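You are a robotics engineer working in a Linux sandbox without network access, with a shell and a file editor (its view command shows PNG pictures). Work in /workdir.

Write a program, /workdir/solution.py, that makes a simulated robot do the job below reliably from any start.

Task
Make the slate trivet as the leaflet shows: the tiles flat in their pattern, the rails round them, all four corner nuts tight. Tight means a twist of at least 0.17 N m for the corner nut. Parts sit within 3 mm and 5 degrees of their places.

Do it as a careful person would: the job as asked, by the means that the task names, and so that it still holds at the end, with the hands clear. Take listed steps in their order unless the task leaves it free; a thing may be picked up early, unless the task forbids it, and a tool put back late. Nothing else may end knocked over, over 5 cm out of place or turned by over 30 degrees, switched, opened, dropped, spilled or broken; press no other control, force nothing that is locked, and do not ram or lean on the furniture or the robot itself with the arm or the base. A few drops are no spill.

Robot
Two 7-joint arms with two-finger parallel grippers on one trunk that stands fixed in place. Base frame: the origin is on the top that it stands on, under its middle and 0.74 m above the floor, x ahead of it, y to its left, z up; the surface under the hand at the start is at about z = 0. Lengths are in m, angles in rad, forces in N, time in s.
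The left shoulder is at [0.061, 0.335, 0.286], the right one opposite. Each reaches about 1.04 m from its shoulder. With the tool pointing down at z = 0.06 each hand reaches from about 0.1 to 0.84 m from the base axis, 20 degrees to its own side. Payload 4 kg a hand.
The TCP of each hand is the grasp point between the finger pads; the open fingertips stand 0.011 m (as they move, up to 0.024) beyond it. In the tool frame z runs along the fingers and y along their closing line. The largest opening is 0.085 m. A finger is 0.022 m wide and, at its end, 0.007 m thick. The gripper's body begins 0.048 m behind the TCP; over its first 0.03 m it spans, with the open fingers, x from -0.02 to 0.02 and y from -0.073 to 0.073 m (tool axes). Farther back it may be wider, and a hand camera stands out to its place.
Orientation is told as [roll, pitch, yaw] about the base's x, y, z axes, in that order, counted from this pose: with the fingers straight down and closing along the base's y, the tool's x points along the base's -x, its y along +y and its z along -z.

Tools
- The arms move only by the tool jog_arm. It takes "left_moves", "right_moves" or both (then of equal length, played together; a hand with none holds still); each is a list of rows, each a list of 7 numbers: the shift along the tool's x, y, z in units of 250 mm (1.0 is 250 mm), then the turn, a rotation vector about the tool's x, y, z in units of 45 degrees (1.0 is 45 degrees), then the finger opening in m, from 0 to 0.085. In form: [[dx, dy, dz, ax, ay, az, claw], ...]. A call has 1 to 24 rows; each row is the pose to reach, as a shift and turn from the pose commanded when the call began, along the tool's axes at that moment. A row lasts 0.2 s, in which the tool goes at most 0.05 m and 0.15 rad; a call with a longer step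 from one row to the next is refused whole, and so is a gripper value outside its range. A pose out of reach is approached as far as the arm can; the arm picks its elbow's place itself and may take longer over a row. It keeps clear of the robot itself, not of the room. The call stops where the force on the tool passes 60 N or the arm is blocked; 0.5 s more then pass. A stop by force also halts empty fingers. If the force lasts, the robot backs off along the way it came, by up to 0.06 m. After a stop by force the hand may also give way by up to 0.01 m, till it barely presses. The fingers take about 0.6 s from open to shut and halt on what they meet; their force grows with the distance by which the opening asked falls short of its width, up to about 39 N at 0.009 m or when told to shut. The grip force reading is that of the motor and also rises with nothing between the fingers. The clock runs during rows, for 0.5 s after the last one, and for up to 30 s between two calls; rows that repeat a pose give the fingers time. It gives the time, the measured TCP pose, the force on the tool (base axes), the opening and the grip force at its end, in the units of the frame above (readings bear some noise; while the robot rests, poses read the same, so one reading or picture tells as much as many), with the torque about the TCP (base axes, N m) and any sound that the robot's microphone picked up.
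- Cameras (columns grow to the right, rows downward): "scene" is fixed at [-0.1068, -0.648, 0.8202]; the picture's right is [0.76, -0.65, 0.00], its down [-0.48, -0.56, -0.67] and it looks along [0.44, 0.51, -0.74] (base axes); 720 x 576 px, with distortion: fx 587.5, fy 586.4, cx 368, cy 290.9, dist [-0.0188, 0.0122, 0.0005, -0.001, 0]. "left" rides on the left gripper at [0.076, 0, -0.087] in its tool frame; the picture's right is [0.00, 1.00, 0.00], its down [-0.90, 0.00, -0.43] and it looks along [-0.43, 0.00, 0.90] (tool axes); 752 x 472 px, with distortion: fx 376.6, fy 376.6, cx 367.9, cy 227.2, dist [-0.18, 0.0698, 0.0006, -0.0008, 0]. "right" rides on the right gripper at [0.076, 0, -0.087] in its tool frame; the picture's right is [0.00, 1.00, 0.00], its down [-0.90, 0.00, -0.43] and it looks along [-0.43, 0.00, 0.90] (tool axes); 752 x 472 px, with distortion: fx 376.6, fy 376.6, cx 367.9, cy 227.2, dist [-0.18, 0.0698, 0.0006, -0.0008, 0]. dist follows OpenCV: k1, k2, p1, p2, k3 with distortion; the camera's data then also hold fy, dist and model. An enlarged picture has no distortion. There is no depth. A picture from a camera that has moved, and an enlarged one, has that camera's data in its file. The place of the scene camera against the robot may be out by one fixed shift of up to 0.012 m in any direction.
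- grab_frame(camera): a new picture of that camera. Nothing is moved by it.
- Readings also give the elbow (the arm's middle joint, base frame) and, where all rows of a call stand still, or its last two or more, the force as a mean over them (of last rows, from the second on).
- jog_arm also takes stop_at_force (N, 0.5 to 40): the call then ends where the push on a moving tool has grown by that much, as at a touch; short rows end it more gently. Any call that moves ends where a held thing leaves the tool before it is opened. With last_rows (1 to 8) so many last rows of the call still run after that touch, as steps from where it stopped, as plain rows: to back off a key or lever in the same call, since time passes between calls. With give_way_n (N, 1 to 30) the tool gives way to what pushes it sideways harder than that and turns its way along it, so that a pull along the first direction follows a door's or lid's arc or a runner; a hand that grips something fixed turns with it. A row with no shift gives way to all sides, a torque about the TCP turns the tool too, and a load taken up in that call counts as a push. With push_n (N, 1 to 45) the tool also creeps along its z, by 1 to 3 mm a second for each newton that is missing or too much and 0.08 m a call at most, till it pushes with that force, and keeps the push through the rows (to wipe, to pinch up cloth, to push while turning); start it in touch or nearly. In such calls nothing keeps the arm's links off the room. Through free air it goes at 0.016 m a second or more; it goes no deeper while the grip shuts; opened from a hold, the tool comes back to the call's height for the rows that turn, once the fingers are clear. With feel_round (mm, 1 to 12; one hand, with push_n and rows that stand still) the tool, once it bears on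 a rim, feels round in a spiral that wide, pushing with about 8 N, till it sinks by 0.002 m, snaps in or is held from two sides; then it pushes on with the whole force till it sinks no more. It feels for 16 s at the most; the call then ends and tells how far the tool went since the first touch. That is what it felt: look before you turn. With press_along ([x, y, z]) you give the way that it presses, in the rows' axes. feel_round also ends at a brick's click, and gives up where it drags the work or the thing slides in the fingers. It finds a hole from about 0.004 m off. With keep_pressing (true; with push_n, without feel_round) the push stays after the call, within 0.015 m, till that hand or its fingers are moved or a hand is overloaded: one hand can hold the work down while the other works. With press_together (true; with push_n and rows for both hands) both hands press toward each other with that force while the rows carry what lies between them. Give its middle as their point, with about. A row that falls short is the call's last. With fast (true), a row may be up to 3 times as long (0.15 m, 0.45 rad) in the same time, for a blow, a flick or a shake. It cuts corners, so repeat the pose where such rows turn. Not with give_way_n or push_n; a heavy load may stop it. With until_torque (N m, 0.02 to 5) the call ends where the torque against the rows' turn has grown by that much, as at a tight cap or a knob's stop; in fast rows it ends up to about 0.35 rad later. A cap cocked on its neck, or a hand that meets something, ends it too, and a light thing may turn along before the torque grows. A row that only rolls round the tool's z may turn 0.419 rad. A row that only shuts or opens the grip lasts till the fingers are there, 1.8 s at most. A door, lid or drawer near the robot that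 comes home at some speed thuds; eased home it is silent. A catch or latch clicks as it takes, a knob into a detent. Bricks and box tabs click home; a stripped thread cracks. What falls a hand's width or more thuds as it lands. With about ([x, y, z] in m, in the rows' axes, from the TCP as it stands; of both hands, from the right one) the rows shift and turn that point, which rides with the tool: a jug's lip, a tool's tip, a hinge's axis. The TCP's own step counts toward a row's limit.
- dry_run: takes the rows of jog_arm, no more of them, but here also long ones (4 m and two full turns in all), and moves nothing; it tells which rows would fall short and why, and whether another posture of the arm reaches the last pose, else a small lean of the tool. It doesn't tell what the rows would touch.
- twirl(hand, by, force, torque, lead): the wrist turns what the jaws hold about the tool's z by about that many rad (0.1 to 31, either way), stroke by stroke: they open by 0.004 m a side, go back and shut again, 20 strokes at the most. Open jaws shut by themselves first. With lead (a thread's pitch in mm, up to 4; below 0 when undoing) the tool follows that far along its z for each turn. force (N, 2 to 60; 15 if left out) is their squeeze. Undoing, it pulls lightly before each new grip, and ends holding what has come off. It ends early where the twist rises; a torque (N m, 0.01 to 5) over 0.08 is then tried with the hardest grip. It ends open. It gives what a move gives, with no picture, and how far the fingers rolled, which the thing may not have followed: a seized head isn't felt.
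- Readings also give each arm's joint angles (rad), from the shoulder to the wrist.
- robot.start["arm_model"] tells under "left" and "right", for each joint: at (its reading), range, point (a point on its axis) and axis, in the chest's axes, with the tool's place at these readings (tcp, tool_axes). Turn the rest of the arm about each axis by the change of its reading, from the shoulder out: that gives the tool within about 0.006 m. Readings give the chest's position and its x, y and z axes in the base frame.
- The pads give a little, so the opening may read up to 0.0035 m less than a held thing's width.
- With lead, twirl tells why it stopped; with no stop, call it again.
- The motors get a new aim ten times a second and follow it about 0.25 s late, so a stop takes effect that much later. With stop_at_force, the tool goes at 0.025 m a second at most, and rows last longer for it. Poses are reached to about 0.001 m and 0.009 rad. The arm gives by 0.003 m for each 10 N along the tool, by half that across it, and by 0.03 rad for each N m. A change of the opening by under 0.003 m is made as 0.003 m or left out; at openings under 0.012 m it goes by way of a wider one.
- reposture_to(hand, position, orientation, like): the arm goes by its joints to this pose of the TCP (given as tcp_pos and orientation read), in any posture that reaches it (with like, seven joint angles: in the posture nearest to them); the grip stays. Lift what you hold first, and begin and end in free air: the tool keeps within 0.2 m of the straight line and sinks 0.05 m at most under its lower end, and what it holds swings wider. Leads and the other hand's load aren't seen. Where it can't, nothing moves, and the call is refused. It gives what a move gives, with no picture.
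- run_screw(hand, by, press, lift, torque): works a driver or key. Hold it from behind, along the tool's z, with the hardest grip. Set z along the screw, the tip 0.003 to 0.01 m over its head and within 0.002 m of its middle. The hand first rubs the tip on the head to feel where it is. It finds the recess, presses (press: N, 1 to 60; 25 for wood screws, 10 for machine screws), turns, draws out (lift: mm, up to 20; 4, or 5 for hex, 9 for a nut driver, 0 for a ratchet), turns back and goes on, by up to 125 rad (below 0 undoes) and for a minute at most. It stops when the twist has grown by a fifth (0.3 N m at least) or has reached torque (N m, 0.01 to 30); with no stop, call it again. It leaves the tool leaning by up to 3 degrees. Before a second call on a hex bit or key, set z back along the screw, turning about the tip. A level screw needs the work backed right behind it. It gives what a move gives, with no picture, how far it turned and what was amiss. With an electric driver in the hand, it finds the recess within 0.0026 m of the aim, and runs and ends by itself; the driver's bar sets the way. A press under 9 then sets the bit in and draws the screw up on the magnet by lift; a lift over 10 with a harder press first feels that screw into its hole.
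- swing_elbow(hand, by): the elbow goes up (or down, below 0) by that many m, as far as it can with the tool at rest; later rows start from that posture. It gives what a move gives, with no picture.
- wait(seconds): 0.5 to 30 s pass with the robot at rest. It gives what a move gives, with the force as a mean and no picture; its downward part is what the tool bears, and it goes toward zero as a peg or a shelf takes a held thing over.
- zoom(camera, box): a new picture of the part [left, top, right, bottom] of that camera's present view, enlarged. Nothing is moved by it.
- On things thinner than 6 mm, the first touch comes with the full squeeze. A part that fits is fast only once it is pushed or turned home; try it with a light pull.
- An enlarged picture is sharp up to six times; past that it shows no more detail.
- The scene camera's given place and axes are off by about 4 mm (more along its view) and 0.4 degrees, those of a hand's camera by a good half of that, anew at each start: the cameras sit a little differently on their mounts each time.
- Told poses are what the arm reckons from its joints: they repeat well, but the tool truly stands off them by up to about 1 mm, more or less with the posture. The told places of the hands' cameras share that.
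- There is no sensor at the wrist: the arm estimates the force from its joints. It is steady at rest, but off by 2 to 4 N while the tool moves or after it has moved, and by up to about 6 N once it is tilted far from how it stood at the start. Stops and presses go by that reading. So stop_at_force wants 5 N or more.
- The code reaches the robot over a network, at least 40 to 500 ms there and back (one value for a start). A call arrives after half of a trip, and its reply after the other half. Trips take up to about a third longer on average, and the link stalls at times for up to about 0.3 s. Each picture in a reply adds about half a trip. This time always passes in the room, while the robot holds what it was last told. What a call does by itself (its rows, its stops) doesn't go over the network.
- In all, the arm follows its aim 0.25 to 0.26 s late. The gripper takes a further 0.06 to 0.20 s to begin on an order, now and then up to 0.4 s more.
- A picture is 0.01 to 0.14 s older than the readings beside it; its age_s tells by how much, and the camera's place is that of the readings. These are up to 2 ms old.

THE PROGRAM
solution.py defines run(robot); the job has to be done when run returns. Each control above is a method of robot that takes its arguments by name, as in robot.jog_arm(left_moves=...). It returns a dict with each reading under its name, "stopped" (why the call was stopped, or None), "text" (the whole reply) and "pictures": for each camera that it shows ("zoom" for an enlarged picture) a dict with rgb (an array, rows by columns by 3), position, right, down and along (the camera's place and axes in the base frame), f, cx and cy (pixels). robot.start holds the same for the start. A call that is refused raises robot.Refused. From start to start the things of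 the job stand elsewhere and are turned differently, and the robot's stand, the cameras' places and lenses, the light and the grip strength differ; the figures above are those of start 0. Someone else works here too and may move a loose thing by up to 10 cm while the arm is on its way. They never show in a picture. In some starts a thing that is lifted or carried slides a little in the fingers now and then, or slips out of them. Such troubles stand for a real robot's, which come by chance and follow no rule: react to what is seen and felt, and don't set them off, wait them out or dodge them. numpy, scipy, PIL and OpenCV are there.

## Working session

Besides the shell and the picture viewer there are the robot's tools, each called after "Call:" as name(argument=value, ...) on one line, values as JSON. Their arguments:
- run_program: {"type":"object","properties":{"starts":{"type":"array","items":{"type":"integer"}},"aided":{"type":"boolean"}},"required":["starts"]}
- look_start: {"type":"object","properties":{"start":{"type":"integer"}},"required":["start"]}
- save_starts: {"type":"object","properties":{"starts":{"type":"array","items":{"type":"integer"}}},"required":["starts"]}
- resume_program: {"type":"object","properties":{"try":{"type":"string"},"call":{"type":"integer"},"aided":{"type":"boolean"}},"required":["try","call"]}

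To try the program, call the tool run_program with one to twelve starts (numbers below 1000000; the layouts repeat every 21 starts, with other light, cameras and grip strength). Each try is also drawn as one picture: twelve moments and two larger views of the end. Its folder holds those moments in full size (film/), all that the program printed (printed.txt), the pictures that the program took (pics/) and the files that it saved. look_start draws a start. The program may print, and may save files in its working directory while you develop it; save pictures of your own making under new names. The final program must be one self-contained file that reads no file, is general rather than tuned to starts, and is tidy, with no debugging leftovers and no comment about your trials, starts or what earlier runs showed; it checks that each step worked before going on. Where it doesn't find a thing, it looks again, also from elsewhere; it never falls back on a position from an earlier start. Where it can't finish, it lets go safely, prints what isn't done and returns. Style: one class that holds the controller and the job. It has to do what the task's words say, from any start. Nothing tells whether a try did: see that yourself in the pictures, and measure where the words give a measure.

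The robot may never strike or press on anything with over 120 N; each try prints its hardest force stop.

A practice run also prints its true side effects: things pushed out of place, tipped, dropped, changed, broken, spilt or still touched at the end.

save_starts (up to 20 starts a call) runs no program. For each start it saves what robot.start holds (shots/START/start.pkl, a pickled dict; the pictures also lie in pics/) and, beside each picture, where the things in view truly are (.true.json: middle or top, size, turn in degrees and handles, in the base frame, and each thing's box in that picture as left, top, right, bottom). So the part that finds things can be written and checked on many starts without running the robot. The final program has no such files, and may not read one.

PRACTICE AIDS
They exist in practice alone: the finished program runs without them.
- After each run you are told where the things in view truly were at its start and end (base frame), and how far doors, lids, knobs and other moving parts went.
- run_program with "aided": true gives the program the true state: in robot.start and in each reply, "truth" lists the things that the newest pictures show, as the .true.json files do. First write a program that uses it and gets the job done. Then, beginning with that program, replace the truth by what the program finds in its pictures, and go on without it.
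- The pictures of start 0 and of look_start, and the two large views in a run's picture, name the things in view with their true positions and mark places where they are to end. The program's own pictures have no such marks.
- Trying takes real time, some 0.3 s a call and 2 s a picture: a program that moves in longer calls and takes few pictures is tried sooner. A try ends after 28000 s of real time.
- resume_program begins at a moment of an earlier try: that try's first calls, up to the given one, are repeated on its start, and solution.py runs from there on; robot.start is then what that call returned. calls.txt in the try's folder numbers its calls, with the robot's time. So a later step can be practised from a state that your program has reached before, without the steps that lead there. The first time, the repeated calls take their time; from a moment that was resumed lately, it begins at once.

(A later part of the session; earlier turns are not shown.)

```bash
cd /workdir; cat src/d_arm.py; cat tmp/e_site.py; cat tmp/devrun.py; cat build.sh; cat tmp/mm.sh tmp/md.sh
```

```text
# ---------------------------------------------------------------- the arms
#
# A station tells a tool's pose as its arm sees it: bearing and distance of the wrist from the shoulder, height of
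# the TCP, roll (0 with the camera on the far side), lean outward and lean sideways.

BEARING, REACH, HEIGHT, ROLL, OUTWARD, SIDEWAYS = range(6)
EASY_POSTURE = np.array([0, 0.55, 0, 1.6, 0, np.pi - 2.15, 0])
JOINT_MARGINS = np.array([[0.1, 1.4, 0.1, 0.25, 0.1, 0.1, 0.1], [0.1, 0.65, 0.1, 0.02, 0.1, 0.1, 0.1]])


def tool_pose(readings, hand):
    turn = Rotation.from_euler("xyz", readings[f"{hand}_orientation"]).as_matrix()
    return stacked(turn, np.array(readings[f"{hand}_tcp_pos"], float)) @ TOOL_DOWN


def told_pose(tool):
    """Position and orientation of a tool in the robot's terms."""
    return tool[:3, 3].tolist(), Rotation.from_matrix((tool @ TOOL_DOWN)[:3, :3]).as_euler("xyz").tolist()


def make_arm(hand, start):
    """An arm's joints, its state, and its camera in tool axes."""
    model, chest = start["arm_model"][hand], np.array(start["chest position"], float)
    axes, points, tool = unit(np.array(model["axis"])), np.array(model["point"]), pose(*model["tcp"])
    tool[:3, :3] = Rotation.from_matrix(np.transpose(model["tool_axes"])).as_matrix()
    camera, aim = make_camera(start["pictures"][hand]), tool_pose(start, hand)
    camera.frame = inverse(aim) @ camera.frame
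    block_fingers(camera, np.eye(4), WIDE_OPEN)
    arm = Item(hand=hand, chest=chest, axes=axes, points=points, zero=np.array(model["at"]), tool=tool,
               limits=np.transpose(model["range"]) + JOINT_MARGINS * [[1], [-1]], sign=np.sign(axes[0, 2]),
               shoulder=chest + (*points[0, :2], points[1, 2]), aim=aim, claw=WIDE_OPEN, load=None, mishaps=[],
               camera=camera, mount=np.eye(4), tint=None, pairs=[], offsets=None)
    compare_camera(arm, aim, aim @ camera.frame)
    return arm


def compare_camera(arm, tool, told):
    """Fit how the told poses of a hand's camera and tool differ: by an offset in camera axes and one in base axes."""
    arm.pairs.append(np.c_[told[:3, :3], np.diag([1, 1, 0]), shortfall(tool @ arm.camera.frame, told).reshape(2, 3).T])
    rates, differences = np.hsplit(np.vstack(arm.pairs), [6])
    arm.offsets = np.linalg.solve(rates.T @ rates + 0.03 * np.eye(6), rates.T @ differences)


def camera_and_tool(arm, told):
    """Where a hand's camera and tool are by the camera's told pose, which is steadier than the readings."""
    shift, turn = arm.offsets[3:].T
    frame = stacked(Rotation.from_rotvec(-turn).as_matrix() @ told[:3, :3], told[:3, 3] - shift)
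    return frame @ arm.mount, frame @ inverse(arm.camera.frame @ screw(arm.offsets[:3].T.ravel()))


def kinematics(arm, angles):
    """For stacks of joint angles: a point on each joint's axis, the axes, and the tool's pose."""
    turn, shift, points, axes = np.tile(np.eye(3), (*angles.shape[:-1], 1, 1)), arm.chest, [], []
    for axis, point, by in zip(arm.axes, arm.points, np.moveaxis(angles - arm.zero, -1, 0)[..., None, None]):
        points.append(turn @ point + shift)
        axes.append(turn @ axis)
        cross = np.array([[0, -axis[2], axis[1]], [axis[2], 0, -axis[0]], [-axis[1], axis[0], 0]])
        turn = turn @ (np.eye(3) + np.sin(by) * cross + (1 - np.cos(by)) * (cross @ cross))
        shift = points[-1] - turn @ point
    return np.stack(points, -2), np.stack(axes, -2), stacked(turn, shift) @ arm.tool


def stacked(turns, shifts):
    frames = np.tile(np.eye(4), (*shifts.shape[:-1], 1, 1))
    frames[..., :3, :3], frames[..., :3, 3] = turns, shifts
    return frames


def shortfall(tools, goals):
    """The shifts and (small) turns that are missing from tools to goals."""
    turns = np.cross(tools[..., :3, :3], goals[..., :3, :3], axis=-2).sum(-1) / 2
    return np.concatenate([goals[..., :3, 3] - tools[..., :3, 3], turns], -1)


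def follow(arm, angles, path):
    """The joint angles along a path of tool poses: the arm moves its joints as little as it can."""
    out = []
    for goals in path:
        for _ in range(2):
            points, axes, tools = kinematics(arm, angles)
            rates = np.concatenate([np.cross(axes, tools[..., None, :3, 3] - points), axes], -1)
            pull = np.linalg.solve(rates.swapaxes(-1, -2) @ rates + 1e-5 * np.eye(6), shortfall(tools, goals)[..., None])
            angles = angles + np.clip((rates @ pull)[..., 0], -0.5, 0.5)
        out.append(angles)
    return np.array(out)


def reaches(arm, angles, goals, spare=0.0):
    """Whether these joint angles reach the goals and keep this far within their limits."""
    missed = np.abs(shortfall(kinematics(arm, angles)[2], goals)).max(-1)
    return (missed < 0.003) & ((angles > arm.limits[0] + spare) & (angles < arm.limits[1] - spare)).all(-1)


def about_vertical(angles):
    return Rotation.from_rotvec(np.outer(angles, UP))


def tools_at(arm, stations):
    bearing, reach, height, roll, outward, sideways = stations.reshape(-1, 6).T
    lean = Rotation.from_rotvec(np.c_[sideways, -outward, 0 * roll])
    turns = (about_vertical(bearing) * lean * about_vertical(np.pi + roll)).as_matrix() @ TOOL_DOWN[:3, :3]
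    wrists = arm.shoulder[:2] + reach[:, None] * np.c_[np.cos(bearing), np.sin(bearing)]
    return stacked(turns, np.c_[wrists + HAND_LENGTH * turns[:, :2, 2], height]).reshape(*stations.shape[:-1], 4, 4)


def stations_of(arm, tools):
    flat = tools.reshape(-1, 4, 4)
    wrists = flat[:, :3, 3] - HAND_LENGTH * flat[:, :3, 2] - arm.shoulder
    bearing = np.arctan2(wrists[:, 1], wrists[:, 0])
    local = about_vertical(-bearing).as_matrix() @ flat[:, :3, :3]
    lean = unit(np.cross(DOWN, local[:, :, 2])) * np.arccos(np.clip(-local[:, 2:, 2], -1, 1))
    upright = Rotation.from_rotvec(-lean).as_matrix() @ local
    return np.c_[bearing, np.hypot(*wrists[:, :2].T), flat[:, 2, 3], np.arctan2(upright[:, 1, 0], upright[:, 0, 0]),
                 -lean[:, 1], lean[:, 0]].reshape(*tools.shape[:-2], 6)


def postures(arm, stations):
    """The joint angles with which an arm, its elbow up at first, arrives at these stations."""
    angles = EASY_POSTURE + np.outer(stations[:, BEARING], np.eye(7)[0] * arm.sign)
    steps = np.linspace(stations_of(arm, kinematics(arm, angles)[2]), stations, 8)[[1, 2, 3, 4, 5, 6, 7, 7]]
    return follow(arm, angles, tools_at(arm, steps))[-1]


def leg(arm, start, end):
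    """The stations, a row apart, on the straight way from one station to another."""
    probe = tools_at(arm, np.linspace(start, end, 25))
    steps = shortfall(probe[:-1], probe[1:])
    rows = 24 * max(np.linalg.norm(steps[:, :3], axis=1).max() / ROW_SHIFT,
                    np.linalg.norm(steps[:, 3:], axis=1).max() / ROW_TURN)
    return np.linspace(start, end, int(np.ceil(rows - 0.01)) + 1)[1:]


def way_length(starts, ends):
    """About how many seconds the tool takes between stations."""
    return np.abs((ends - starts) * (2.5, 5, 5, 1.5, 1.5, 1.5)).max(-1)


def beads(a, b, count, radius):
    """Balls (x, y, z, radius) strung from a to b; a and b may be stacks of points."""
    a, b = np.asarray(a, float)[..., None, :], np.asarray(b, float)[..., None, :]
    centres = a + (b - a) * np.linspace(0, 1, count)[:, None]
    return np.concatenate([centres, np.full((*centres.shape[:-1], 1), radius)], -1)


def hand_balls(opening):
    """Balls that cover a gripper and its camera, in tool axes."""
    tip, side = tip_length(opening), opening / 2
    pairs = [(0.006, side + 0.004, tip - 0.005, 0.006), (-0.006, side + 0.004, tip - 0.005, 0.006),
             (0, side + 0.006, tip - 0.022, 0.012), (0, side + 0.016, tip - 0.052, 0.018),
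             (0, 0.044 + 0.25 * side, -0.066, 0.020), (0, 0.02, -0.07, 0.026),
             (0.082, 0.014, -0.098, 0.02), (0.082, 0.036, -0.098, 0.018), (0.055, 0.028, -0.15, 0.024)]
    single = [(0, 0, -0.1, 0.044), (-0.036, 0, -0.1, 0.018)] + [(0, 0, -z, 0.048) for z in (0.14, 0.18, 0.22, 0.26)]
    return np.array(single + [(x, sign * y, z, radius) for x, y, z, radius in pairs for sign in (1, -1)])


def load_balls(name, grip):
    """Balls along the outline of a held part, in tool axes."""
    model = KINDS[name].shape
    ring = np.c_[model.outline, np.full(len(model.outline), model.top / 2)][::1 if KINDS[name].period else 6]
    points = np.vstack([np.linspace(a, b, 1 + int(np.linalg.norm(b - a) / 0.03), endpoint=False)
                        for a, b in zip(ring, np.roll(ring, -1, 0))])
    return np.c_[carry(inverse(grip), points), np.full(len(points), model.top / 2)]


def arm_balls(arm, angles, local):
    """Balls that cover an arm at stacks of joint angles, together with balls given in tool axes."""
    points, _, tools = kinematics(arm, angles)
    centres = local[:, :3] @ tools[..., :3, :3].swapaxes(-1, -2) + tools[..., None, :3, 3]
    hand = np.concatenate([centres, np.broadcast_to(local[:, 3:], (*centres.shape[:-1], 1))], -1)
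    shoulder, elbow, wrist = np.moveaxis(points[..., [1, 3, 5], :], -2, 0)
    return np.concatenate([beads(shoulder, elbow, 8, 0.058)[..., 3:, :], beads(elbow, wrist, 7, 0.054)[..., 1:, :], hand], -2)


def stand_balls(shoulders):
    """Balls that cover the columns of the arms and the mast between them."""
    columns = [beads(shoulder * (1, 1, 0), shoulder, 8, 0.054) for shoulder in shoulders]
    bracket = [beads((0.057, 0.012 * side, 0.09), (-0.11, 0.02 * side, 0.09), 10, 0.018) for side in (1, -1)]
    mast = [beads((0, 0, 0.005), (0, 0, 0.045), 3, 0.051), beads((0.015, 0, 0.12), (-0.17, 0, 0.85), 22, 0.03)]
    return np.vstack(columns + bracket + mast)


def furniture(leaflet, wall, shoulders):
    """The leaflet, the wall, and the room for a shelf along the wall wherever no arm stands close to it."""
    close = [x for x, y, _ in carry(inverse(wall), shoulders) if y > -0.25]
    spans = [(-3, min(close) - 0.55), (max(close) + 0.55, 3)] if close else [(-3, 3)]
    shelves = [prism(rectangle(*span, -SHELF_DEPTH, 0), SHELF_HEIGHT, 3) for span in spans]
    return [placed(LEAFLET, leaflet)] + [placed(solid, wall) for solid in [WALL, *shelves]]


def ball_gaps(balls, others):
    """How far each ball of a stack is from the nearest of the other balls."""
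    nearest = (cdist(balls[..., :3].reshape(-1, 3), others[:, :3]) - others[:, 3]).min(1)
    return nearest.reshape(balls.shape[:-1]) - balls[..., 3]


def lowest(balls):
    return (balls[..., 2] - balls[..., 3]).min(-1)
import sys
args=sys.argv[1:];sys.argv=sys.argv[:1]
exec(open('/workdir/tmp/mock.py').read().split("if __name__")[0])
for n in range(20):
    r=Fake(n);j=Mock(r);j.find_room();j.table_points+=[p.frame[:2,3] for p in r.parts];j.loose=[loose_part('nut',p.frame) for p in r.parts if p.name=='nut'][:3]
    sites=j.free_places('upturned nut',40,.11);leaning=[TOOL_DOWN@pose(z=-.026)]+[pose(z=0.025) @ tilted(TURNING_TILT - turn) for turn in np.linspace(0, np.pi / 2, 4)]
    out=[]
    for arm in j.arms:
        c=j.effort(arm,sites@np.array(leaning)[:,None],.034).max(0);out.append('%s %d feasible, %d<15, best %.0f'%(arm.hand,np.isfinite(c).sum(),(c<15).sum(),c.min()))
    print(n,len(sites),out)
import pickle, os, json, time, traceback


class Dev(TrivetMaker):
    count = 0
    detours = 0

    def call(self, control, **arguments):
        self.count += 1
        reply = super().call(control, **arguments)
        slim = {k: v for k, v in reply.items() if k != "pictures"}
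        slim["pictures"] = {c: {k: v for k, v in p.items() if k != "rgb"} for c, p in reply.get("pictures", {}).items()}
        with open("replies.pkl", "ab") as f:
            pickle.dump((self.count, control, arguments, slim), f)
        return reply

    def say(self, text):
        super().say(f"[{self.count}] {text}")

    def checkpoint(self):
        state = {k: v for k, v in vars(self).items() if k not in ("robot", "find_room", "prepare", "troubles")}
        state["readings"] = {k: v for k, v in self.readings.items() if k not in ("pictures", "truth")}
        os.makedirs("state", exist_ok=True)
        pickle.dump(state, open(f"state/{self.count}.pkl", "wb"))

    def advance(self):
        self.checkpoint()
        return super().advance()


def run(robot):
    if "arm_model" in robot.start and robot.start["clock"] < 0.01:
        return Dev(robot).work()
    job = Dev.__new__(Dev)
    vars(job).update(pickle.load(open(open("/workdir/tmp/resume.txt").read().strip(), "rb")))
    job.robot, job.troubles = robot, (RuntimeError, ValueError, robot.Refused)
    job.readings.update(robot.start)
    job.find_room = job.prepare = lambda: None
    job.work()
#!/bin/bash
# usage: build.sh [extra dev file]
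cd /workdir
python - "$@" <<'P'
import glob,sys
parts=[open(f).read().rstrip('\n') for f in sorted(glob.glob('src/[a-e]_*.py'))]+[open(f).read().rstrip('\n') for f in sys.argv[1:]]
open('solution.py','w').write('\n\n\n'.join(parts)+'\n')
P
python -c "import ast;ast.parse(open('solution.py').read())" && wc -l solution.py
cd /workdir
python tmp/mock.py 0 1 2 3 4 5 6 7 8 9 > tmp/m0.txt 2>&1 &
python tmp/mock.py 10 11 12 13 14 15 16 17 18 19 > tmp/m1.txt 2>&1; wait; cat tmp/m0.txt tmp/m1.txt | cut -c1-170 | grep -v "is finished"
cd /workdir
export OMP_NUM_THREADS=1 OPENBLAS_NUM_THREADS=1
A="";B=""
for s in $1; do for n in $2; do A="$A $n.$s"; done; done
echo $A | tr ' ' '\n' | awk 'NR%2' | xargs python tmp/mock.py > tmp/m0.txt 2>&1 &
echo $A | tr ' ' '\n' | awk 'NR%2==0' | xargs python tmp/mock.py > tmp/m1.txt 2>&1; wait; cat tmp/m0.txt tmp/m1.txt | cut -c1-170 | grep -v "is finished"
```

```bash
cd /workdir; cat src/a_head.py
```

```text
"""Assemble the slate trivet of the leaflet with two arms and their hand cameras."""
import itertools
from contextlib import suppress
from types import SimpleNamespace as Item

import cv2
import numpy as np
from scipy import ndimage
from scipy.linalg import eigvalsh
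from scipy.optimize import least_squares, linprog
from scipy.spatial import Delaunay
from scipy.spatial.distance import cdist
from scipy.spatial.transform import Rotation

HANDS = ("left", "right")
TURN = 2 * np.pi

# The kit (m). Board axes: x along its length, origin in the middle of its top.
BOARD_LENGTH, BOARD_WIDTH, BOARD_HEIGHT, SLAB_HEIGHT = 0.276, 0.192, 0.020, 0.0163
FIELD_X, FIELD_Y = 0.112, 0.070
STUD_X, STUD_Y, STUD_HEIGHT, STUD_RADIUS = 0.125, 0.083, 0.029, 0.003
TILE_HEIGHT, TILE_INSET = 0.012, 0.0007
RAIL_WIDTH, RAIL_HEIGHT, LAP_LENGTH, HOLE_RADIUS = 0.026, 0.016, 0.0265, 0.0037
NUT_RADIUS, NUT_HEAD, NUT_COLLAR, COLLAR_RADIUS, BORE_RADIUS = 0.0127, 0.010, 0.004, 0.0075, 0.0033
NUT_HEIGHT, NUT_WIDTH, THREAD_LENGTH, THREAD_PITCH = NUT_HEAD + NUT_COLLAR, 0.024, 0.006, 0.001
BEVEL = 0.00015
PAGE_WIDTH, PAGE_HEIGHT, PAGE_LEAN, STAND_DEPTH = 0.420, 0.306, 0.51, 0.2
SHELF_DEPTH, SHELF_HEIGHT = 0.185, 0.63
PAGE_DRAWINGS = list(itertools.product((-0.134, 0, 0.134), (0.046, 0.131, 0.218)))

# The robot (m, rad).
WIDE_OPEN, DRAG_OPENING, PUSH_OPENING, FINGER_HALF, HAND_LENGTH = 0.085, 0.014, 0.03, 0.011, 0.310
ROW_SHIFT, ROW_TURN, MOST_ROWS = 0.04, 0.13, 24
ROW_UNITS = np.repeat([0.25, np.pi / 4], 3)
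TOOL_DOWN = np.diag([-1.0, 1.0, -1.0, 1.0])
TRAVEL_HEIGHT, TURNING_TILT = 0.062, 1.0


# ---------------------------------------------------------------- poses

def pose(x=0.0, y=0.0, z=0.0, yaw=0.0):
    c, s = np.cos(yaw), np.sin(yaw)
    return np.array([[c, -s, 0, x], [s, c, 0, y], [0, 0, 1, z], [0, 0, 0, 1.0]])


def screw(six):
    """The pose with this shift and rotation vector."""
    out = np.eye(4)
    out[:3, :3] = Rotation.from_rotvec(six[3:]).as_matrix()
    out[:3, 3] = six[:3]
    return out


def unscrew(frame):
    return np.r_[frame[:3, 3], Rotation.from_matrix(frame[:3, :3]).as_rotvec()]


def inverse(frame):
    out = np.eye(4)
    out[:3, :3] = frame[:3, :3].T
    out[:3, 3] = -frame[:3, :3].T @ frame[:3, 3]
    return out


def carry(frame, points):
    return np.asarray(points) @ frame[:3, :3].T + frame[:3, 3]


def heading(frame):
    return np.arctan2(frame[1, 0], frame[0, 0])


def wrap(angle, period=TURN):
    return (angle + period / 2) % period - period / 2


def unit(vectors):
    return vectors / np.maximum(np.linalg.norm(vectors, axis=-1, keepdims=True), 1e-12)


def levelled(frame, z=None):
    return pose(frame[0, 3], frame[1, 3], frame[2, 3] if z is None else z, heading(frame))


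def raised(frame, by):
    return pose(z=by) @ frame


def askew(frame):
    return frame[2, 2] < np.cos(0.06)


def tilted(angle):
    """A tool that points down, tipped about its closing line toward its camera's side."""
    return TOOL_DOWN @ screw([0, 0, 0, 0, angle, 0])


# ---------------------------------------------------------------- shapes

EDGE, LINE, RIM = range(3)
UP, DOWN = np.array([0, 0, 1.0]), np.array([0, 0, -1.0])
QUARTER_TURN = screw([0, 0, 0, 0, -np.pi / 2, 0])


def rectangle(x0, x1, y0, y1):
    return np.array([[x0, y0], [x1, y0], [x1, y1], [x0, y1]], float)


def circle(x, y, radius, corners):
    angles = np.arange(corners) * TURN / corners
    return np.c_[x + radius * np.cos(angles), y + radius * np.sin(angles)]


def prism(outline, bottom, top):
    """A convex solid over a counter-clockwise outline, with its bounding planes."""
    along = unit(np.roll(outline, -1, 0) - outline)
    outward = np.c_[along[:, 1], -along[:, 0], np.zeros(len(along))]
    normals = np.vstack([outward, [0, 0, 1], [0, 0, -1]])
    offsets = np.r_[(outward[:, :2] * outline).sum(1), top, -bottom]
    corners = np.vstack([np.c_[outline, np.full(len(outline), z)] for z in (bottom, top)])
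    return Item(outline=outline, bottom=bottom, top=top, normals=normals, offsets=offsets, corners=corners)


def placed(solid, frame):
    normals = solid.normals @ frame[:3, :3].T
    return Item(normals=normals, offsets=solid.offsets + normals @ frame[:3, 3], corners=carry(frame, solid.corners))


def outside(solid, points):
    """How far points are outside a convex solid at least (below 0 inside)."""
    return (points @ solid.normals.T - solid.offsets).max(-1)


def hides(solid, points, eye, grow=0.0):
    """Which lines of sight from the points to the eye pass through the solid."""
    near = points @ solid.normals.T - solid.offsets - grow
    far = solid.normals @ eye - solid.offsets - grow
    crossing = near / np.where(np.abs(near - far) < 1e-12, 1e-12, near - far)
    enter = np.where((near > 0) & (far <= 0), crossing, 0).max(1)
    leave = np.where((near <= 0) & (far > 0), crossing, 1).min(1)
    return (enter < leave) & ~((near > 0) & (far > 0)).any(1)


def gaps(solids, others, shifts=np.zeros((1, 3))):
    """The least gap between solids and others for each shift (below 0 if they overlap); headroom counts fourfold."""
    least, reach = np.full(len(shifts), 0.05), np.abs(shifts).max() * 1.5 + 0.05
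    for solid, other in itertools.product(solids, others):
        normals = np.vstack([other.normals, -solid.normals])
        normals = normals * np.where(np.abs(normals[:, 2:]) > 0.99, 4, 1)
        apart = (solid.corners @ normals.T).min(0) - (other.corners @ normals.T).max(0)
        if apart.max() < reach:
            least = np.minimum(least, (apart + shifts @ normals.T).max(1))
    return least


def free_ways(solid, others, shifts):
    """Along which shifts a solid slides without running into others."""
    free = np.ones(len(shifts), bool)
    for other in others:
        allowed = min(0.0, gaps([solid], [other])[0]) - 0.0002
        for share in (0.03, 0.1, 0.2, 0.35, 0.5, 0.65, 0.8, 1.0):
            free &= gaps([solid], [other], share * shifts) > allowed
    return free


def level_grid(reach, step):
    steps = np.arange(-round(reach / step), round(reach / step) + 1) * step
    return np.dstack(np.meshgrid(steps, steps, [0.0])).reshape(-1, 3)


def strokes(a, b, spacing, face, other, role, trim=0.0012):
    """Short pieces of the edge a-b between two faces: middle, direction, half length, normals, role."""
    a, b = np.array([a, b], float) - BEVEL * (face + other) * (role == EDGE)
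    length = np.linalg.norm(b - a)
    trim = min(trim, 0.15 * length)
    count = max(1, int(round((length - 2 * trim) / spacing)))
    half = (length - 2 * trim) / count / 2
    along = (b - a) / length
    return [np.r_[a + along * (trim + (2 * k + 1) * half), along, half, face, other, role] for k in range(count)]


def shape(solids, spacing, extra=(), uprights=True, plain=False):
    """Solids together with the pieces of their edges that lie on the outside; a plain shape has one even colour."""
    rows = []
    for solid in solids:
        count = len(solid.outline)
        own = []
        for k in range(count):
            a, b, side = solid.outline[k], solid.outline[(k + 1) % count], solid.normals[k]
            own += strokes([*a, solid.top], [*b, solid.top], spacing, UP, side, EDGE)
            own += strokes([*a, solid.bottom], [*b, solid.bottom], spacing, DOWN, side, EDGE)
            if uprights:
                own += strokes([*b, solid.bottom], [*b, solid.top], 0.02, solid.normals[(k + 1) % count], side, EDGE)
        rows += [row for row in own if all(outside(other, row[:3]) > 2 * BEVEL for other in solids if other is not solid)]
    widest = max(solids, key=lambda solid: np.ptp(solid.outline[:, 0]))
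    return Item(solids=solids, edges=np.array(rows + list(extra)), outline=widest.outline, top=solids[-1].top,
                body=prism(widest.outline, solids[0].bottom, solids[-1].top), plain=plain)


def joined(pieces):
    """One model out of several, each given with its pose."""
    edges, solids = [], []
    for model, frame in pieces:
        rows = model.edges.copy()
        rows[:, :3] = carry(frame, rows[:, :3])
        for first in (3, 7, 10):
            rows[:, first:first + 3] = rows[:, first:first + 3] @ frame[:3, :3].T
        edges.append(rows)
        solids += [placed(solid, frame) for solid in model.solids]
    return Item(edges=np.vstack(edges), solids=solids, plain=False)


def rim(x, y, z, radius):
    ring = circle(x, y, radius / np.cos(np.pi / 12), 12)
    return [row for a, b in zip(ring, np.roll(ring, -1, 0)) for row in strokes([*a, z], [*b, z], 1, UP, UP, RIM, 0.0003)]


def rail_shape(length, lap_on_top):
    half, side, middle = length / 2, RAIL_WIDTH / 2, length / 2 - LAP_LENGTH
    low, high = (0, RAIL_HEIGHT / 2), (RAIL_HEIGHT / 2, RAIL_HEIGHT)
    whole, inner = rectangle(-half, half, -side, side), rectangle(-middle, middle, -side, side)
    solids = [prism(inner if lap_on_top else whole, *low), prism(whole if lap_on_top else inner, *high)]
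    top = RAIL_HEIGHT if lap_on_top else RAIL_HEIGHT / 2
    return shape(solids, 0.007, rim(half - side, 0, top, HOLE_RADIUS) + rim(side - half, 0, top, HOLE_RADIUS))


def nut_shape(bottom):
    """A nut's head at this height, with the mouth of its bore: on the head, or on the collar of an upturned one."""
    head = prism(circle(0, 0, NUT_RADIUS, 24), bottom, bottom + NUT_HEAD)
    return shape([head], 1, rim(0, 0, NUT_HEIGHT, BORE_RADIUS), uprights=False)


def tipped_nut_shape():
    """A nut that stands on its rim, its collar toward -x."""
    half = NUT_HEAD / 2
    collar, head = prism(circle(0, 0, COLLAR_RADIUS, 12), half, half + NUT_COLLAR), prism(circle(0, 0, NUT_RADIUS, 24), -half, half)
    nut = joined([(shape([head, collar], 1), pose(z=NUT_RADIUS) @ QUARTER_TURN)])
    model = shape([prism(rectangle(-half - NUT_COLLAR, half, -NUT_RADIUS, NUT_RADIUS), 0, 1.5 * NUT_RADIUS)], 1)
    model.edges, model.solids = nut.edges, [prism(rectangle(-half, half, -half, half), 0, BEVEL)] + nut.solids
    return model


def board_shape():
    a, h = FIELD_Y, FIELD_Y / 2
    lines = [((a, 0), (h, h)), ((h, h), (0, a)), ((0, a), (-h, h)), ((-h, h), (-a, 0)), ((0, 0), (h, h)),
             ((0, 0), (-h, h)), ((a, 0), (a, a)), ((a, 0), (a, -a)), ((a, 0), (FIELD_X, 0))]
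    marks = [row for sign in (1, -1) for p, q in np.array(lines) * sign
             for row in strokes([*p, 0], [*q, 0], 0.007, UP, UP, LINE, 0.004)]
    slab = prism(rectangle(-BOARD_LENGTH / 2, BOARD_LENGTH / 2, -BOARD_WIDTH / 2, BOARD_WIDTH / 2), -SLAB_HEIGHT, 0)
    return shape([slab], 0.010, marks)


def page_shape():
    xs, ys = np.linspace(-0.201, 0.201, 4), np.linspace(0.007, 0.2735, 4)
    lines = [((x, ys[0]), (x, ys[-1])) for x in xs] + [((xs[0], y), (xs[-1], y)) for y in ys]
    rows = [row for p, q in lines for row in strokes([*p, 0], [*q, 0], 0.02, UP, UP, LINE)]
    return Item(edges=np.array(rows), solids=[], plain=False)


SQUARE_HALF = FIELD_Y / np.sqrt(8) - TILE_INSET
END_HALF_X, END_HALF_Y = (FIELD_X - FIELD_Y) / 2 - TILE_INSET, FIELD_Y / 2 - TILE_INSET
CORNER_LEG, CORNER_CLIP = FIELD_Y - TILE_INSET * (2 + np.sqrt(2)), 0.004
CORNER_MIDDLE = CORNER_LEG / 3
CORNER_OUTLINE = np.array([[CORNER_CLIP, 0], [CORNER_LEG - CORNER_CLIP, 0], [CORNER_LEG - CORNER_CLIP, CORNER_CLIP],
                           [CORNER_CLIP, CORNER_LEG - CORNER_CLIP], [0, CORNER_LEG - CORNER_CLIP],
                           [0, CORNER_CLIP]]) - CORNER_MIDDLE
SQUARE, END, CORNER = (shape([prism(outline, 0, TILE_HEIGHT)], 0.006, plain=True) for outline in (
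    rectangle(-SQUARE_HALF, SQUARE_HALF, -SQUARE_HALF, SQUARE_HALF),
    rectangle(-END_HALF_X, END_HALF_X, -END_HALF_Y, END_HALF_Y), CORNER_OUTLINE))
NUT, BOARD, PAGE = nut_shape(NUT_COLLAR), board_shape(), page_shape()
STUDS = [prism(circle(x, y, STUD_RADIUS, 8), 0, STUD_HEIGHT) for x in (STUD_X, -STUD_X) for y in (STUD_Y, -STUD_Y)]
PAGE_MOUNTING = screw([0, 0, 0.003, np.pi / 2 - PAGE_LEAN, 0, 0])
PAGE_TOP = PAGE_HEIGHT * PAGE_MOUNTING[1:3, 1]
LEAFLET = placed(prism(np.array([[0, 0], [STAND_DEPTH, 0], PAGE_TOP + (0.004, 0), PAGE_TOP]),
                       -PAGE_WIDTH / 2, PAGE_WIDTH / 2), np.eye(4)[[2, 0, 1, 3]])
WALL = prism(rectangle(-3, 3, 0, 1), -1, 3)


def kind(model, period, width, grips, tips=0.002, tilt=0.5, release=0.0005, touches=((0, 0),)):
    """A kind of part.

    period: the turn after which it looks the same (0 for a round one); width: the opening that holds it;
    grips: x, y and yaw of the fingers on it; tips: their height over its bottom; tilt: how far the tool may lean
    when it lays the part; release: how high over its seat it is let go; touches: where fingertips can drag it.
    """
    return Item(shape=model, period=period, width=width, grips=grips, tips=tips, tilt=tilt, release=release,
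                touches=touches)


# A rail is held so that the camera looks down on the hole at one end.
CORNER_GRIP = (CORNER_LEG + CORNER_CLIP) / 4 - CORNER_MIDDLE
SQUARE_KIND = kind(SQUARE, np.pi / 2, 2 * SQUARE_HALF, [(0, 0, 0)])
END_KIND = kind(END, np.pi, 2 * END_HALF_X, [(0, 0, np.pi / 2)])
KINDS = {
    "long rail": kind(rail_shape(BOARD_LENGTH, False), np.pi, RAIL_WIDTH, [(-0.06, 0, 0)], 0.005, 0.25, 0.002,
                      [(0, 0), (0.09, 0), (-0.09, 0)]),
    "short rail": kind(rail_shape(BOARD_WIDTH, True), np.pi, RAIL_WIDTH, [(-0.01, 0, 0)], 0.008, 0.0, 0.0055,
                       [(0, 0), (0.06, 0), (-0.06, 0)]),
    "orange tile": SQUARE_KIND,
    "green tile": SQUARE_KIND,
    "beige tile": kind(CORNER, TURN, (CORNER_LEG - CORNER_CLIP) / np.sqrt(2),
                       [(CORNER_GRIP, CORNER_GRIP, yaw) for yaw in (0.75 * np.pi, -0.25 * np.pi)],
                       touches=[(-0.0025, -0.0025)]),
    "grey tile": END_KIND,
    "black tile": END_KIND,
    "nut": kind(NUT, 0.0, NUT_WIDTH, [(0, 0, 0)], tilt=0.0, release=THREAD_LENGTH),
    "upturned nut": kind(nut_shape(0), 0.0, NUT_WIDTH, [(0, 0, 0)], tilt=0.0),
    "tipped nut": kind(tipped_nut_shape(), TURN, NUT_WIDTH, [(0, 0, 0)], 0.004, 0.0),
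}
# A nut that has fallen may lie in any of these ways, a quarter turn apart; each with the height of its head's middle.
NUT_LIES = {"upturned nut": NUT_HEAD / 2, "tipped nut": NUT_RADIUS, "nut": NUT_COLLAR + NUT_HEAD / 2}


def family(name):
    return "nut" if name in NUT_LIES else name


def leaflet_steps():
    """The leaflet's steps in their order, each with the seats of its parts in board axes.

    A seat keeps where its part was laid, how often that was seen to since, and how often laying it has failed.
    """
    corner, half = FIELD_Y - TILE_INSET - CORNER_MIDDLE, FIELD_Y / 2
    # End tiles keep clear of the short rails, and the first of a pair goes against the long rail to leave room.
    end, snug = (FIELD_X + FIELD_Y) / 2 - 0.0005, half + 0.001
    steps = [[("long rail", pose(0, STUD_Y))],
             [("orange tile", pose(0, half, 0, np.pi / 4))],
             [("green tile", pose(half, 0, 0, np.pi / 4))],
             [("beige tile", pose(corner, corner, 0, np.pi)), ("beige tile", pose(corner, -corner, 0, np.pi / 2))],
             [("black tile", pose(end, snug))],
             [("grey tile", pose(end, -half))],
             [("short rail", pose(STUD_X, 0, 0, np.pi / 2))],
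             [("nut", pose(STUD_X, y, RAIL_HEIGHT)) for y in (STUD_Y, -STUD_Y)]]
    return [[Item(name=name, frame=pose(yaw=turn) @ frame, laid=None, done=False, rounds=0, failures=0)
             for turn in (0, np.pi) for name, frame in step] for step in steps]


def loose_part(name, frame):
    """A part that lies about, how far away it was last seen from, and how often it has been slid or reached for."""
    return Item(name=name, frame=frame, distance=np.inf, slides=0, reaches=0, pressed=False)


def body(name, frame):
    return placed(KINDS[name].shape.body, frame)


def resting(name, frame, solids, margin):
    """How a part at this place comes to rest on the table and on solids; its underside counts wider by the margin."""
    underside = KINDS[name].shape.solids[0]
    points = level_grid(np.abs(underside.outline).max() + 0.004, 0.002)
    points = points[outside(prism(underside.outline, -1, 1), points) < margin]
    feet, heights = carry(levelled(frame, 0), points), np.zeros(len(points))
    for solid in solids:
        upward = solid.normals[:, 2] > 0.1
        tops = ((solid.offsets[upward] - feet @ solid.normals[upward].T) / solid.normals[upward, 2]).min(1)
        heights = np.maximum(heights, tops * (outside(solid, feet + np.outer(tops, UP)) < 1e-6))
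    along, across, z = linprog(UP, -points - UP, -heights, bounds=(None, None)).x
    return levelled(frame, z) @ screw([0, 0, 0, np.arctan(across), -np.arctan(along), 0])


def nearest_turn(name, frame, reference):
    """Of a part's poses that look the same, the one that is turned most like the reference."""
    period, turn = KINDS[name].period, heading(inverse(frame) @ reference)
    return frame @ pose(yaw=turn - wrap(turn, period) if period else turn)


def ways_to_hold(name, most_tilt):
    """Tool poses in a part's axes: one row for each way to hold it, with all its turns that look the same."""
    sort = KINDS[name]
    turns = np.arange(0, TURN - 0.01, sort.period or TURN / 10)
    return np.array([[pose(yaw=turn) @ pose(x, y, sort.tips, yaw)
                      @ pose(-FINGER_HALF * np.sin(tilt), 0, FINGER_HALF * abs(np.sin(tilt)))
                      @ tilted(tilt) @ pose(z=-tip_length(sort.width)) for turn in turns]
                     for x, y, yaw in sort.grips for tilt in (0, 0.25, -0.25, 0.5, -0.5, 0.8, -0.8)
                     if abs(tilt) <= most_tilt])


def quarter_turn(name):
    """How a nut lies after a quarter turn, and the tool's poses in its axes before and after, the fingers clear of the table."""
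    lies = list(NUT_LIES)
    turned = lies[lies.index(name) + 1]
    before, after = NUT_LIES[name], NUT_LIES[turned]
    x, z = 0.0015 + FINGER_HALF * np.array([np.cos(TURNING_TILT), np.sin(TURNING_TILT)]) - (after, before)
    tool = pose(x, 0, z) @ tilted(TURNING_TILT) @ pose(z=-tip_length(NUT_WIDTH))
    return turned, pose(z=before) @ tool, pose(z=after) @ QUARTER_TURN @ tool


def tip_length(opening):
    """How far the fingertips stand beyond the TCP: they swing on links."""
    return 0.0243 - 0.0574 * (1 - np.sqrt(1 - (opening / 0.1148 - 0.1) ** 2))


def finger_solids(tool, opening):
    """Pad and holder of each finger."""
    tip, solids = tip_length(opening), []
    for sign in (1, -1):
        for half, inner, outer, front in ((FINGER_HALF, 0, 0.007, tip), (0.0072, 0.007, 0.0132, tip - 0.006)):
            y0, y1 = sorted((sign * (opening / 2 + inner), sign * (opening / 2 + outer)))
            solids.append(placed(prism(rectangle(-half, half, y0, y1), tip - 0.038, front), tool))
    return solids
```

```bash
cd /workdir; ls runs | tail -8; cat runs/029_start39/printed.txt | tail -20; cat tmp/rp.py; python tmp/rp.py 29_39 482 540 | cut -c1-200
```

```text
026_start34
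026_start36
026_start39
026_start41
027_start1
028_start3
028_start7
029_start39
 1061.0 s  [532] the nut spins freely: it is upside down on its stud
 1086.2 s  [549] the fingers met something on the way down to the upturned nut
 1119.1 s  [575] the fingers met something on the way down to the upturned nut
 1189.2 s  [626] nut laid, 0.3 mm and 0.0 degrees off
 1404.5 s  [665] nut tight
 1424.2 s  [681] nut laid, 0.7 mm and 0.0 degrees off
 1635.0 s  [721] nut tight
 1655.3 s  [736] nut laid, 0.9 mm and 0.0 degrees off
 1866.5 s  [774] nut tight
 1912.2 s  [804] nut laid, 0.6 mm and 0.0 degrees off
 2122.7 s  [844] nut tight
 2126.1 s  [846] the orange tile needs a closer look
 2128.4 s  [848] orange tile laid, 0.8 mm and 0.6 degrees off
 2132.6 s  [851] the trivet is finished
exec(open('/workdir/tmp/dev.py').read())
exec(compile(open(SRC+'/e_job.py').read(),'e_job.py','exec'))
def rundir(r): return glob.glob(f'/workdir/runs/{int(r):03d}_*' if str(r).isdigit() else '/workdir/runs/%03d_start%s'%(int(r.split('_')[0]),r.split('_')[1]))[0]
def replies(r):
    out={};last={};f=open(rundir(r)+'/replies.pkl','rb')
    while True:
        try: c,k,a,d=pickle.load(f);last={**last,**d};out[c]=(k,a,last)
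        except EOFError: break
    pics=[p for p in sorted(glob.glob(rundir(r)+'/pics/*.png'),key=lambda p:int(os.path.basename(p).split('_')[0])) if not os.path.basename(p).startswith('000')]
    grabs=[(c,cam) for c in out for cam in out[c][2]['pictures']]
    for (c,cam),p in zip(grabs[::-1],pics[::-1]): out[c][2]['pictures'][cam]['file']=p
    return out
def withpics(d):
    d=dict(d);d['pictures']={c:{**p,'rgb':np.array(Image.open(p['file']).convert('RGB'))} for c,p in d['pictures'].items()};return d
def listing(R,a,b):
    for c in range(a,b+1):
        if c not in R: continue
        k,arg,d=R[c];h=arg.get('hand') or arg.get('camera') or ('left' if 'left_moves' in arg else 'right');h=h if h in HANDS else 'left'
        rows=arg.get(h+'_moves',[]);o={x:y for x,y in arg.items() if 'moves' not in x and x not in('hand','camera','like','position','orientation')}
        print(c,'%.1f'%d['clock'],k[:4],h[0],len(rows),o or '',show(tool_of(d,h)@TOOL_DOWN),'op %.4f gf %.0f'%(d[h+'_opening'],d[h+'_grip_force']),'F',np.round(d[h+'_ft_force'],1),'Tz %.2f'%d[h+'_torque'][2],d['stopped'] or '',[os.path.basename(p.get('file','')) for p in d['pictures'].values()] or '')
class Dev(TrivetMaker): pass
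import __main__
__main__.Dev=Dev
class Replay:
    class Refused(Exception): pass
    class Diverged(BaseException): pass
    def __init__(s,R,count,strict=True): s.R=R;s.count=count;s.strict=strict
    def __getattr__(s,k):
        def f(**a):
            s.count+=1
            if s.count not in s.R or s.R[s.count][0]!=k: raise s.Diverged(s.count)
            return withpics(s.R[s.count][2])
        return f
def state(r,c,cls=None):
    cs=sorted(int(os.path.basename(p)[:-4]) for p in glob.glob(rundir(r)+'/state/*.pkl'));c=max(x for x in cs if x<=c)
    j=(cls or Dev).__new__(cls or Dev);vars(j).update(pickle.load(open(rundir(r)+f'/state/{c}.pkl','rb')));return j
def replay(r,c,R=None,cls=None):
    j=state(r,c,cls);j.robot=Replay(R or replies(r),j.count);return j
def step(j):
    try: j.advance()
    except RuntimeError as e: print('mishap',e)
    except Replay.Diverged as e: print('diverged at',e)
FITS=[]
_fit=fit
def fit(view,model,frame,slack,blockers=()):
    r=_fit(view,model,frame,slack,blockers);FITS.append((view,model,r,frame));return r
if __name__=='__main__' and len(sys.argv)==4 and sys.argv[0].endswith('rp.py'): listing(replies(sys.argv[1]),int(sys.argv[2]),int(sys.argv[3]))
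482 785.3 jog_ r 16  [534.3 -278.9 103.1 | -0.11 0.00 -70.47] op 0.0355 gf 0 F [-1.1 -0.5 -0.8] Tz 0.00  
483 785.3 grab r 0  [534.3 -278.9 103.1 | -0.11 0.00 -70.47] op 0.0355 gf 0 F [-1.1 -0.5 -0.8] Tz 0.00  ['535_right.png']
484 786.9 jog_ r 1  [535.8 -278.7 83.0 | -0.11 0.00 -70.70] op 0.0355 gf 0 F [-0.4 -0.3 -1. ] Tz 0.06  
485 786.9 grab r 0  [535.8 -278.7 83.0 | -0.11 0.00 -70.70] op 0.0355 gf 0 F [-0.4 -0.3 -1. ] Tz 0.06  ['537_right.png']
486 788.9 jog_ r 4 {'stop_at_force': 8} [536.0 -278.6 63.0 | -0.11 0.00 -70.70] op 0.0355 gf 0 F [-0.1 -1.3 -0.6] Tz -0.07  
487 790.1 jog_ r 2  [536.1 -278.8 63.5 | 0.00 0.00 -70.70] op 0.0355 gf 0 F [-0.2 -1.3 -0.6] Tz -0.08  
488 800.6 twir r 0 {'by': 4.0, 'torque': 0.19, 'force': 40, 'lead': 1.0} [534.3 -279.9 63.1 | 0.00 0.11 59.99] op 0.0381 gf 0 F [ 0.8 -1.4 -3.2] Tz -0.01  
489 806.2 jog_ r 24  [534.3 -279.3 62.4 | 0.23 0.11 -122.50] op 0.0349 gf 0 F [ 0.4  0.4 -1.7] Tz -0.07  
490 808.6 jog_ r 8  [535.5 -278.2 62.9 | 0.11 -0.11 -70.36] op 0.0349 gf 0 F [ 1.3 -2.8 -1.2] Tz -0.02  
491 819.1 twir r 0 {'by': 4.0, 'torque': 0.19, 'force': 40, 'lead': 1.0} [534.5 -280.1 62.2 | 0.11 0.00 60.22] op 0.0378 gf 0 F [ 1.6 -1.3  0. ] Tz -0.09  
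492 824.8 jog_ r 24  [535.2 -279.3 62.7 | 0.06 0.11 -122.10] op 0.0346 gf 0 F [-0.4  0.5 -0.9] Tz -0.04  
493 827.2 jog_ r 8  [535.2 -278.1 62.7 | 0.11 -0.11 -70.87] op 0.0346 gf 0 F [-0.2 -0.7 -2.1] Tz -0.03  
494 837.7 twir r 0 {'by': 4.0, 'torque': 0.19, 'force': 40, 'lead': 1.0} [534.2 -280.4 62.0 | -0.11 0.00 60.22] op 0.0355 gf 0 F [ 0.2  0.  -0.9] Tz -0.02  
495 843.3 jog_ r 24  [535.3 -278.6 62.8 | 0.00 0.17 -122.38] op 0.0355 gf 0 F [-0.1 -1.6 -3.4] Tz -0.03  
496 845.6 jog_ r 8  [535.2 -278.2 63.1 | 0.00 0.11 -70.87] op 0.0355 gf 0 F [ 0.  -1.4 -1.4] Tz 0.02  
497 856.2 twir r 0 {'by': 4.0, 'torque': 0.19, 'force': 40, 'lead': 1.0} [534.1 -279.9 62.7 | -0.11 -0.06 59.99] op 0.0355 gf 0 F [-0.9 -0.2 -2.5] Tz 0.03  
498 861.8 jog_ r 24  [535.2 -280.0 62.3 | 0.11 0.00 -122.61] op 0.0352 gf 0 F [-1.2  0.1 -1.1] Tz -0.12  
499 864.2 jog_ r 8  [535.2 -278.8 63.0 | 0.23 0.11 -70.59] op 0.0352 gf 0 F [ 0.7 -1.2 -0.6] Tz 0.01  
500 874.7 twir r 0 {'by': 4.0, 'torque': 0.19, 'force': 40, 'lead': 1.0} [535.3 -278.7 62.5 | -0.06 0.00 59.87] op 0.0355 gf 0 F [-0.7 -1.3 -1.8] Tz -0.04  
501 880.3 jog_ r 24  [535.5 -278.4 62.9 | -0.11 -0.11 -122.10] op 0.0355 gf 0 F [-2.  -1.5 -0.1] Tz -0.04  
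502 882.7 jog_ r 8  [535.3 -278.7 63.0 | -0.11 -0.11 -70.59] op 0.0355 gf 0 F [ 0.  -1.8 -1.5] Tz 0.00  
503 893.2 twir r 0 {'by': 4.0, 'torque': 0.19, 'force': 40, 'lead': 1.0} [534.4 -279.5 62.3 | 0.29 0.11 60.10] op 0.0355 gf 0 F [ 1.4 -1.5 -0.4] Tz 0.01  
504 898.8 jog_ r 24  [536.0 -279.4 62.4 | 0.23 -0.11 -122.21] op 0.0355 gf 0 F [ 1.1 -0.3 -1.5] Tz 0.01  
505 901.2 jog_ r 8  [534.6 -278.3 62.9 | 0.00 0.00 -70.47] op 0.0355 gf 0 F [-0.3 -0.9 -0.9] Tz 0.00  
506 911.8 twir r 0 {'by': 4.0, 'torque': 0.19, 'force': 40, 'lead': 1.0} [534.4 -280.3 62.4 | -0.11 -0.06 60.10] op 0.0355 gf 0 F [ 0.  -0.2 -1.2] Tz 0.02  
507 917.3 jog_ r 24  [534.6 -279.1 61.8 | 0.11 0.00 -122.10] op 0.0355 gf 0 F [-0.8  0.7 -0.9] Tz 0.02  
508 919.7 jog_ r 8  [535.5 -278.1 64.2 | -0.00 0.23 -70.59] op 0.0355 gf 0 F [ 1.3 -0.3 -0.8] Tz -0.02  
509 930.5 twir r 0 {'by': 4.0, 'torque': 0.19, 'force': 40, 'lead': 1.0} [534.3 -279.5 63.6 | 0.00 0.00 60.10] op 0.0355 gf 0 F [-0.9 -2.   0. ] Tz -0.04  
510 936.1 jog_ r 24  [535.5 -279.0 63.5 | -0.06 0.11 -122.50] op 0.0355 gf 0 F [-0.9  0.3 -0.7] Tz -0.06  
511 938.5 jog_ r 8  [535.2 -279.4 63.1 | 0.00 0.00 -70.59] op 0.0355 gf 0 F [ 0.2 -1.  -2. ] Tz -0.03  
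512 949.0 twir r 0 {'by': 4.0, 'torque': 0.19, 'force': 40, 'lead': 1.0} [535.5 -278.8 62.2 | 0.23 0.00 60.22] op 0.0355 gf 0 F [-0.7  0.5 -0.1] Tz 0.04  
513 954.6 jog_ r 24  [535.6 -278.6 63.1 | 0.11 0.11 -122.10] op 0.0355 gf 0 F [-0.3 -1.5 -0.6] Tz 0.00  
514 957.0 jog_ r 8  [536.3 -278.7 63.7 | 0.00 -0.23 -70.59] op 0.0355 gf 0 F [-0.3 -0.4 -0.9] Tz 0.04  
515 967.5 twir r 0 {'by': 4.0, 'torque': 0.19, 'force': 40, 'lead': 1.0} [535.1 -279.5 62.7 | 0.11 -0.00 59.82] op 0.0355 gf 0 F [ 0.6 -0.6 -1. ] Tz 0.03  
516 973.1 jog_ r 24  [534.6 -279.2 62.8 | 0.11 0.11 -122.33] op 0.0355 gf 0 F [-1.4  0.5 -0.9] Tz 0.10  
517 975.5 jog_ r 8  [535.0 -279.0 62.4 | -0.17 -0.11 -70.70] op 0.0355 gf 0 F [-0.2 -1.7 -1. ] Tz 0.05  
518 986.3 twir r 0 {'by': 4.0, 'torque': 0.19, 'force': 40, 'lead': 1.0} [535.1 -279.2 61.8 | 0.11 -0.06 60.33] op 0.0355 gf 0 F [-0.6 -2.2  0.4] Tz 0.05  
519 991.9 jog_ r 24  [535.3 -278.9 63.4 | 0.00 0.00 -122.21] op 0.0355 gf 0 F [-1.3  0.  -0.8] Tz 0.01  
520 994.3 jog_ r 8  [535.2 -279.0 63.9 | -0.11 -0.06 -70.87] op 0.0355 gf 0 F [-1.4 -2.1 -0.8] Tz 0.02  
521 1004.9 twir r 0 {'by': 4.0, 'torque': 0.19, 'force': 40, 'lead': 1.0} [534.9 -278.9 63.1 | 0.11 0.00 59.93] op 0.0355 gf 0 F [-0.3 -2.3  0.1] Tz 0.01  
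522 1010.4 jog_ r 24  [534.6 -278.9 62.7 | 0.11 0.11 -122.50] op 0.0355 gf 0 F [ 0.5 -1.2 -1.2] Tz -0.02  
523 1012.8 jog_ r 8  [534.8 -278.6 62.7 | 0.11 -0.11 -70.59] op 0.0352 gf 0 F [-0.9 -1.6 -1. ] Tz -0.03  
524 1023.3 twir r 0 {'by': 4.0, 'torque': 0.19, 'force': 40, 'lead': 1.0} [534.8 -280.1 62.0 | 0.17 0.11 60.22] op 0.0355 gf 0 F [ 0.2 -0.4 -0.2] Tz -0.01  
525 1028.9 jog_ r 24  [533.9 -279.5 63.5 | -0.11 -0.11 -122.33] op 0.0355 gf 0 F [ 0.1 -1.6  0.6] Tz -0.05  
526 1031.3 jog_ r 8  [535.2 -278.5 63.9 | 0.06 -0.11 -70.59] op 0.0355 gf 0 F [-1.3  0.5 -0.2] Tz 0.01  
527 1041.8 twir r 0 {'by': 4.0, 'torque': 0.19, 'force': 40, 'lead': 1.0} [534.9 -279.5 63.3 | 0.00 -0.11 60.10] op 0.0355 gf 0 F [ 0.  -1.1 -1.5] Tz 0.05  
528 1047.4 jog_ r 24  [534.5 -279.2 63.2 | 0.11 0.11 -122.38] op 0.0355 gf 0 F [-0.5  0.1 -1.6] Tz 0.09  
529 1049.8 jog_ r 8  [534.9 -279.5 63.2 | 0.11 -0.11 -70.47] op 0.0355 gf 0 F [0.  0.3 0.3] Tz 0.00  
530 1060.0 twir r 0 {'by': 4.0, 'torque': 0.19, 'force': 40, 'lead': 1.0} [535.0 -280.0 62.6 | 0.17 0.00 59.87] op 0.0355 gf 0 F [-0.5 -1.6 -1.3] Tz 0.07  
531 1061.0 jog_ r 1  [535.2 -280.2 102.4 | 0.17 0.00 59.87] op 0.0355 gf 0 F [-0.5 -2.  -2.3] Tz 0.03  
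532 1061.0 grab r 0  [535.2 -280.2 102.4 | 0.17 0.00 59.87] op 0.0355 gf 0 F [-0.5 -2.  -2.3] Tz 0.03  ['589_right.png']
533 1062.8 wait r 0 {'seconds': 0.5} [535.3 -280.1 102.3 | 0.17 0.00 59.87] op 0.0355 gf 0 F [-0.8 -2.1 -2.3] Tz -0.01  
534 1064.3 jog_ r 3  [545.6 -245.6 109.5 | 0.29 0.00 75.00] op 0.0144 gf 0 F [-0.1 -1.8 -0.9] Tz -0.06  
535 1064.3 grab r 0  [545.6 -245.6 109.5 | 0.29 0.00 75.00] op 0.0144 gf 0 F [-0.1 -1.8 -0.9] Tz -0.06  ['592_right.png']
536 1066.7 jog_ r 2  [533.3 -279.1 129.5 | 0.00 -0.29 67.04] op 0.0544 gf 0 F [ 0.  -2.2 -3. ] Tz 0.04  
537 1066.7 grab r 0  [533.3 -279.1 129.5 | 0.00 -0.29 67.04] op 0.0544 gf 0 F [ 0.  -2.2 -3. ] Tz 0.04  ['594_right.png']
538 1068.4 jog_ r 2  [534.8 -279.9 82.9 | -0.29 0.17 67.49] op 0.0403 gf 0 F [ 0.5 -1.4 -0.2] Tz 0.02  
539 1070.2 jog_ r 5 {'stop_at_force': 8} [534.4 -280.2 60.5 | -0.29 0.17 67.49] op 0.0403 gf 0 F [-0.1 -2.  -0.4] Tz 0.08  
540 1071.6 jog_ r 1  [534.4 -279.8 61.0 | -0.29 0.17 67.49] op 0.0240 gf 22 F [-0.7 -1.6 -2.2] Tz 0.06  
```

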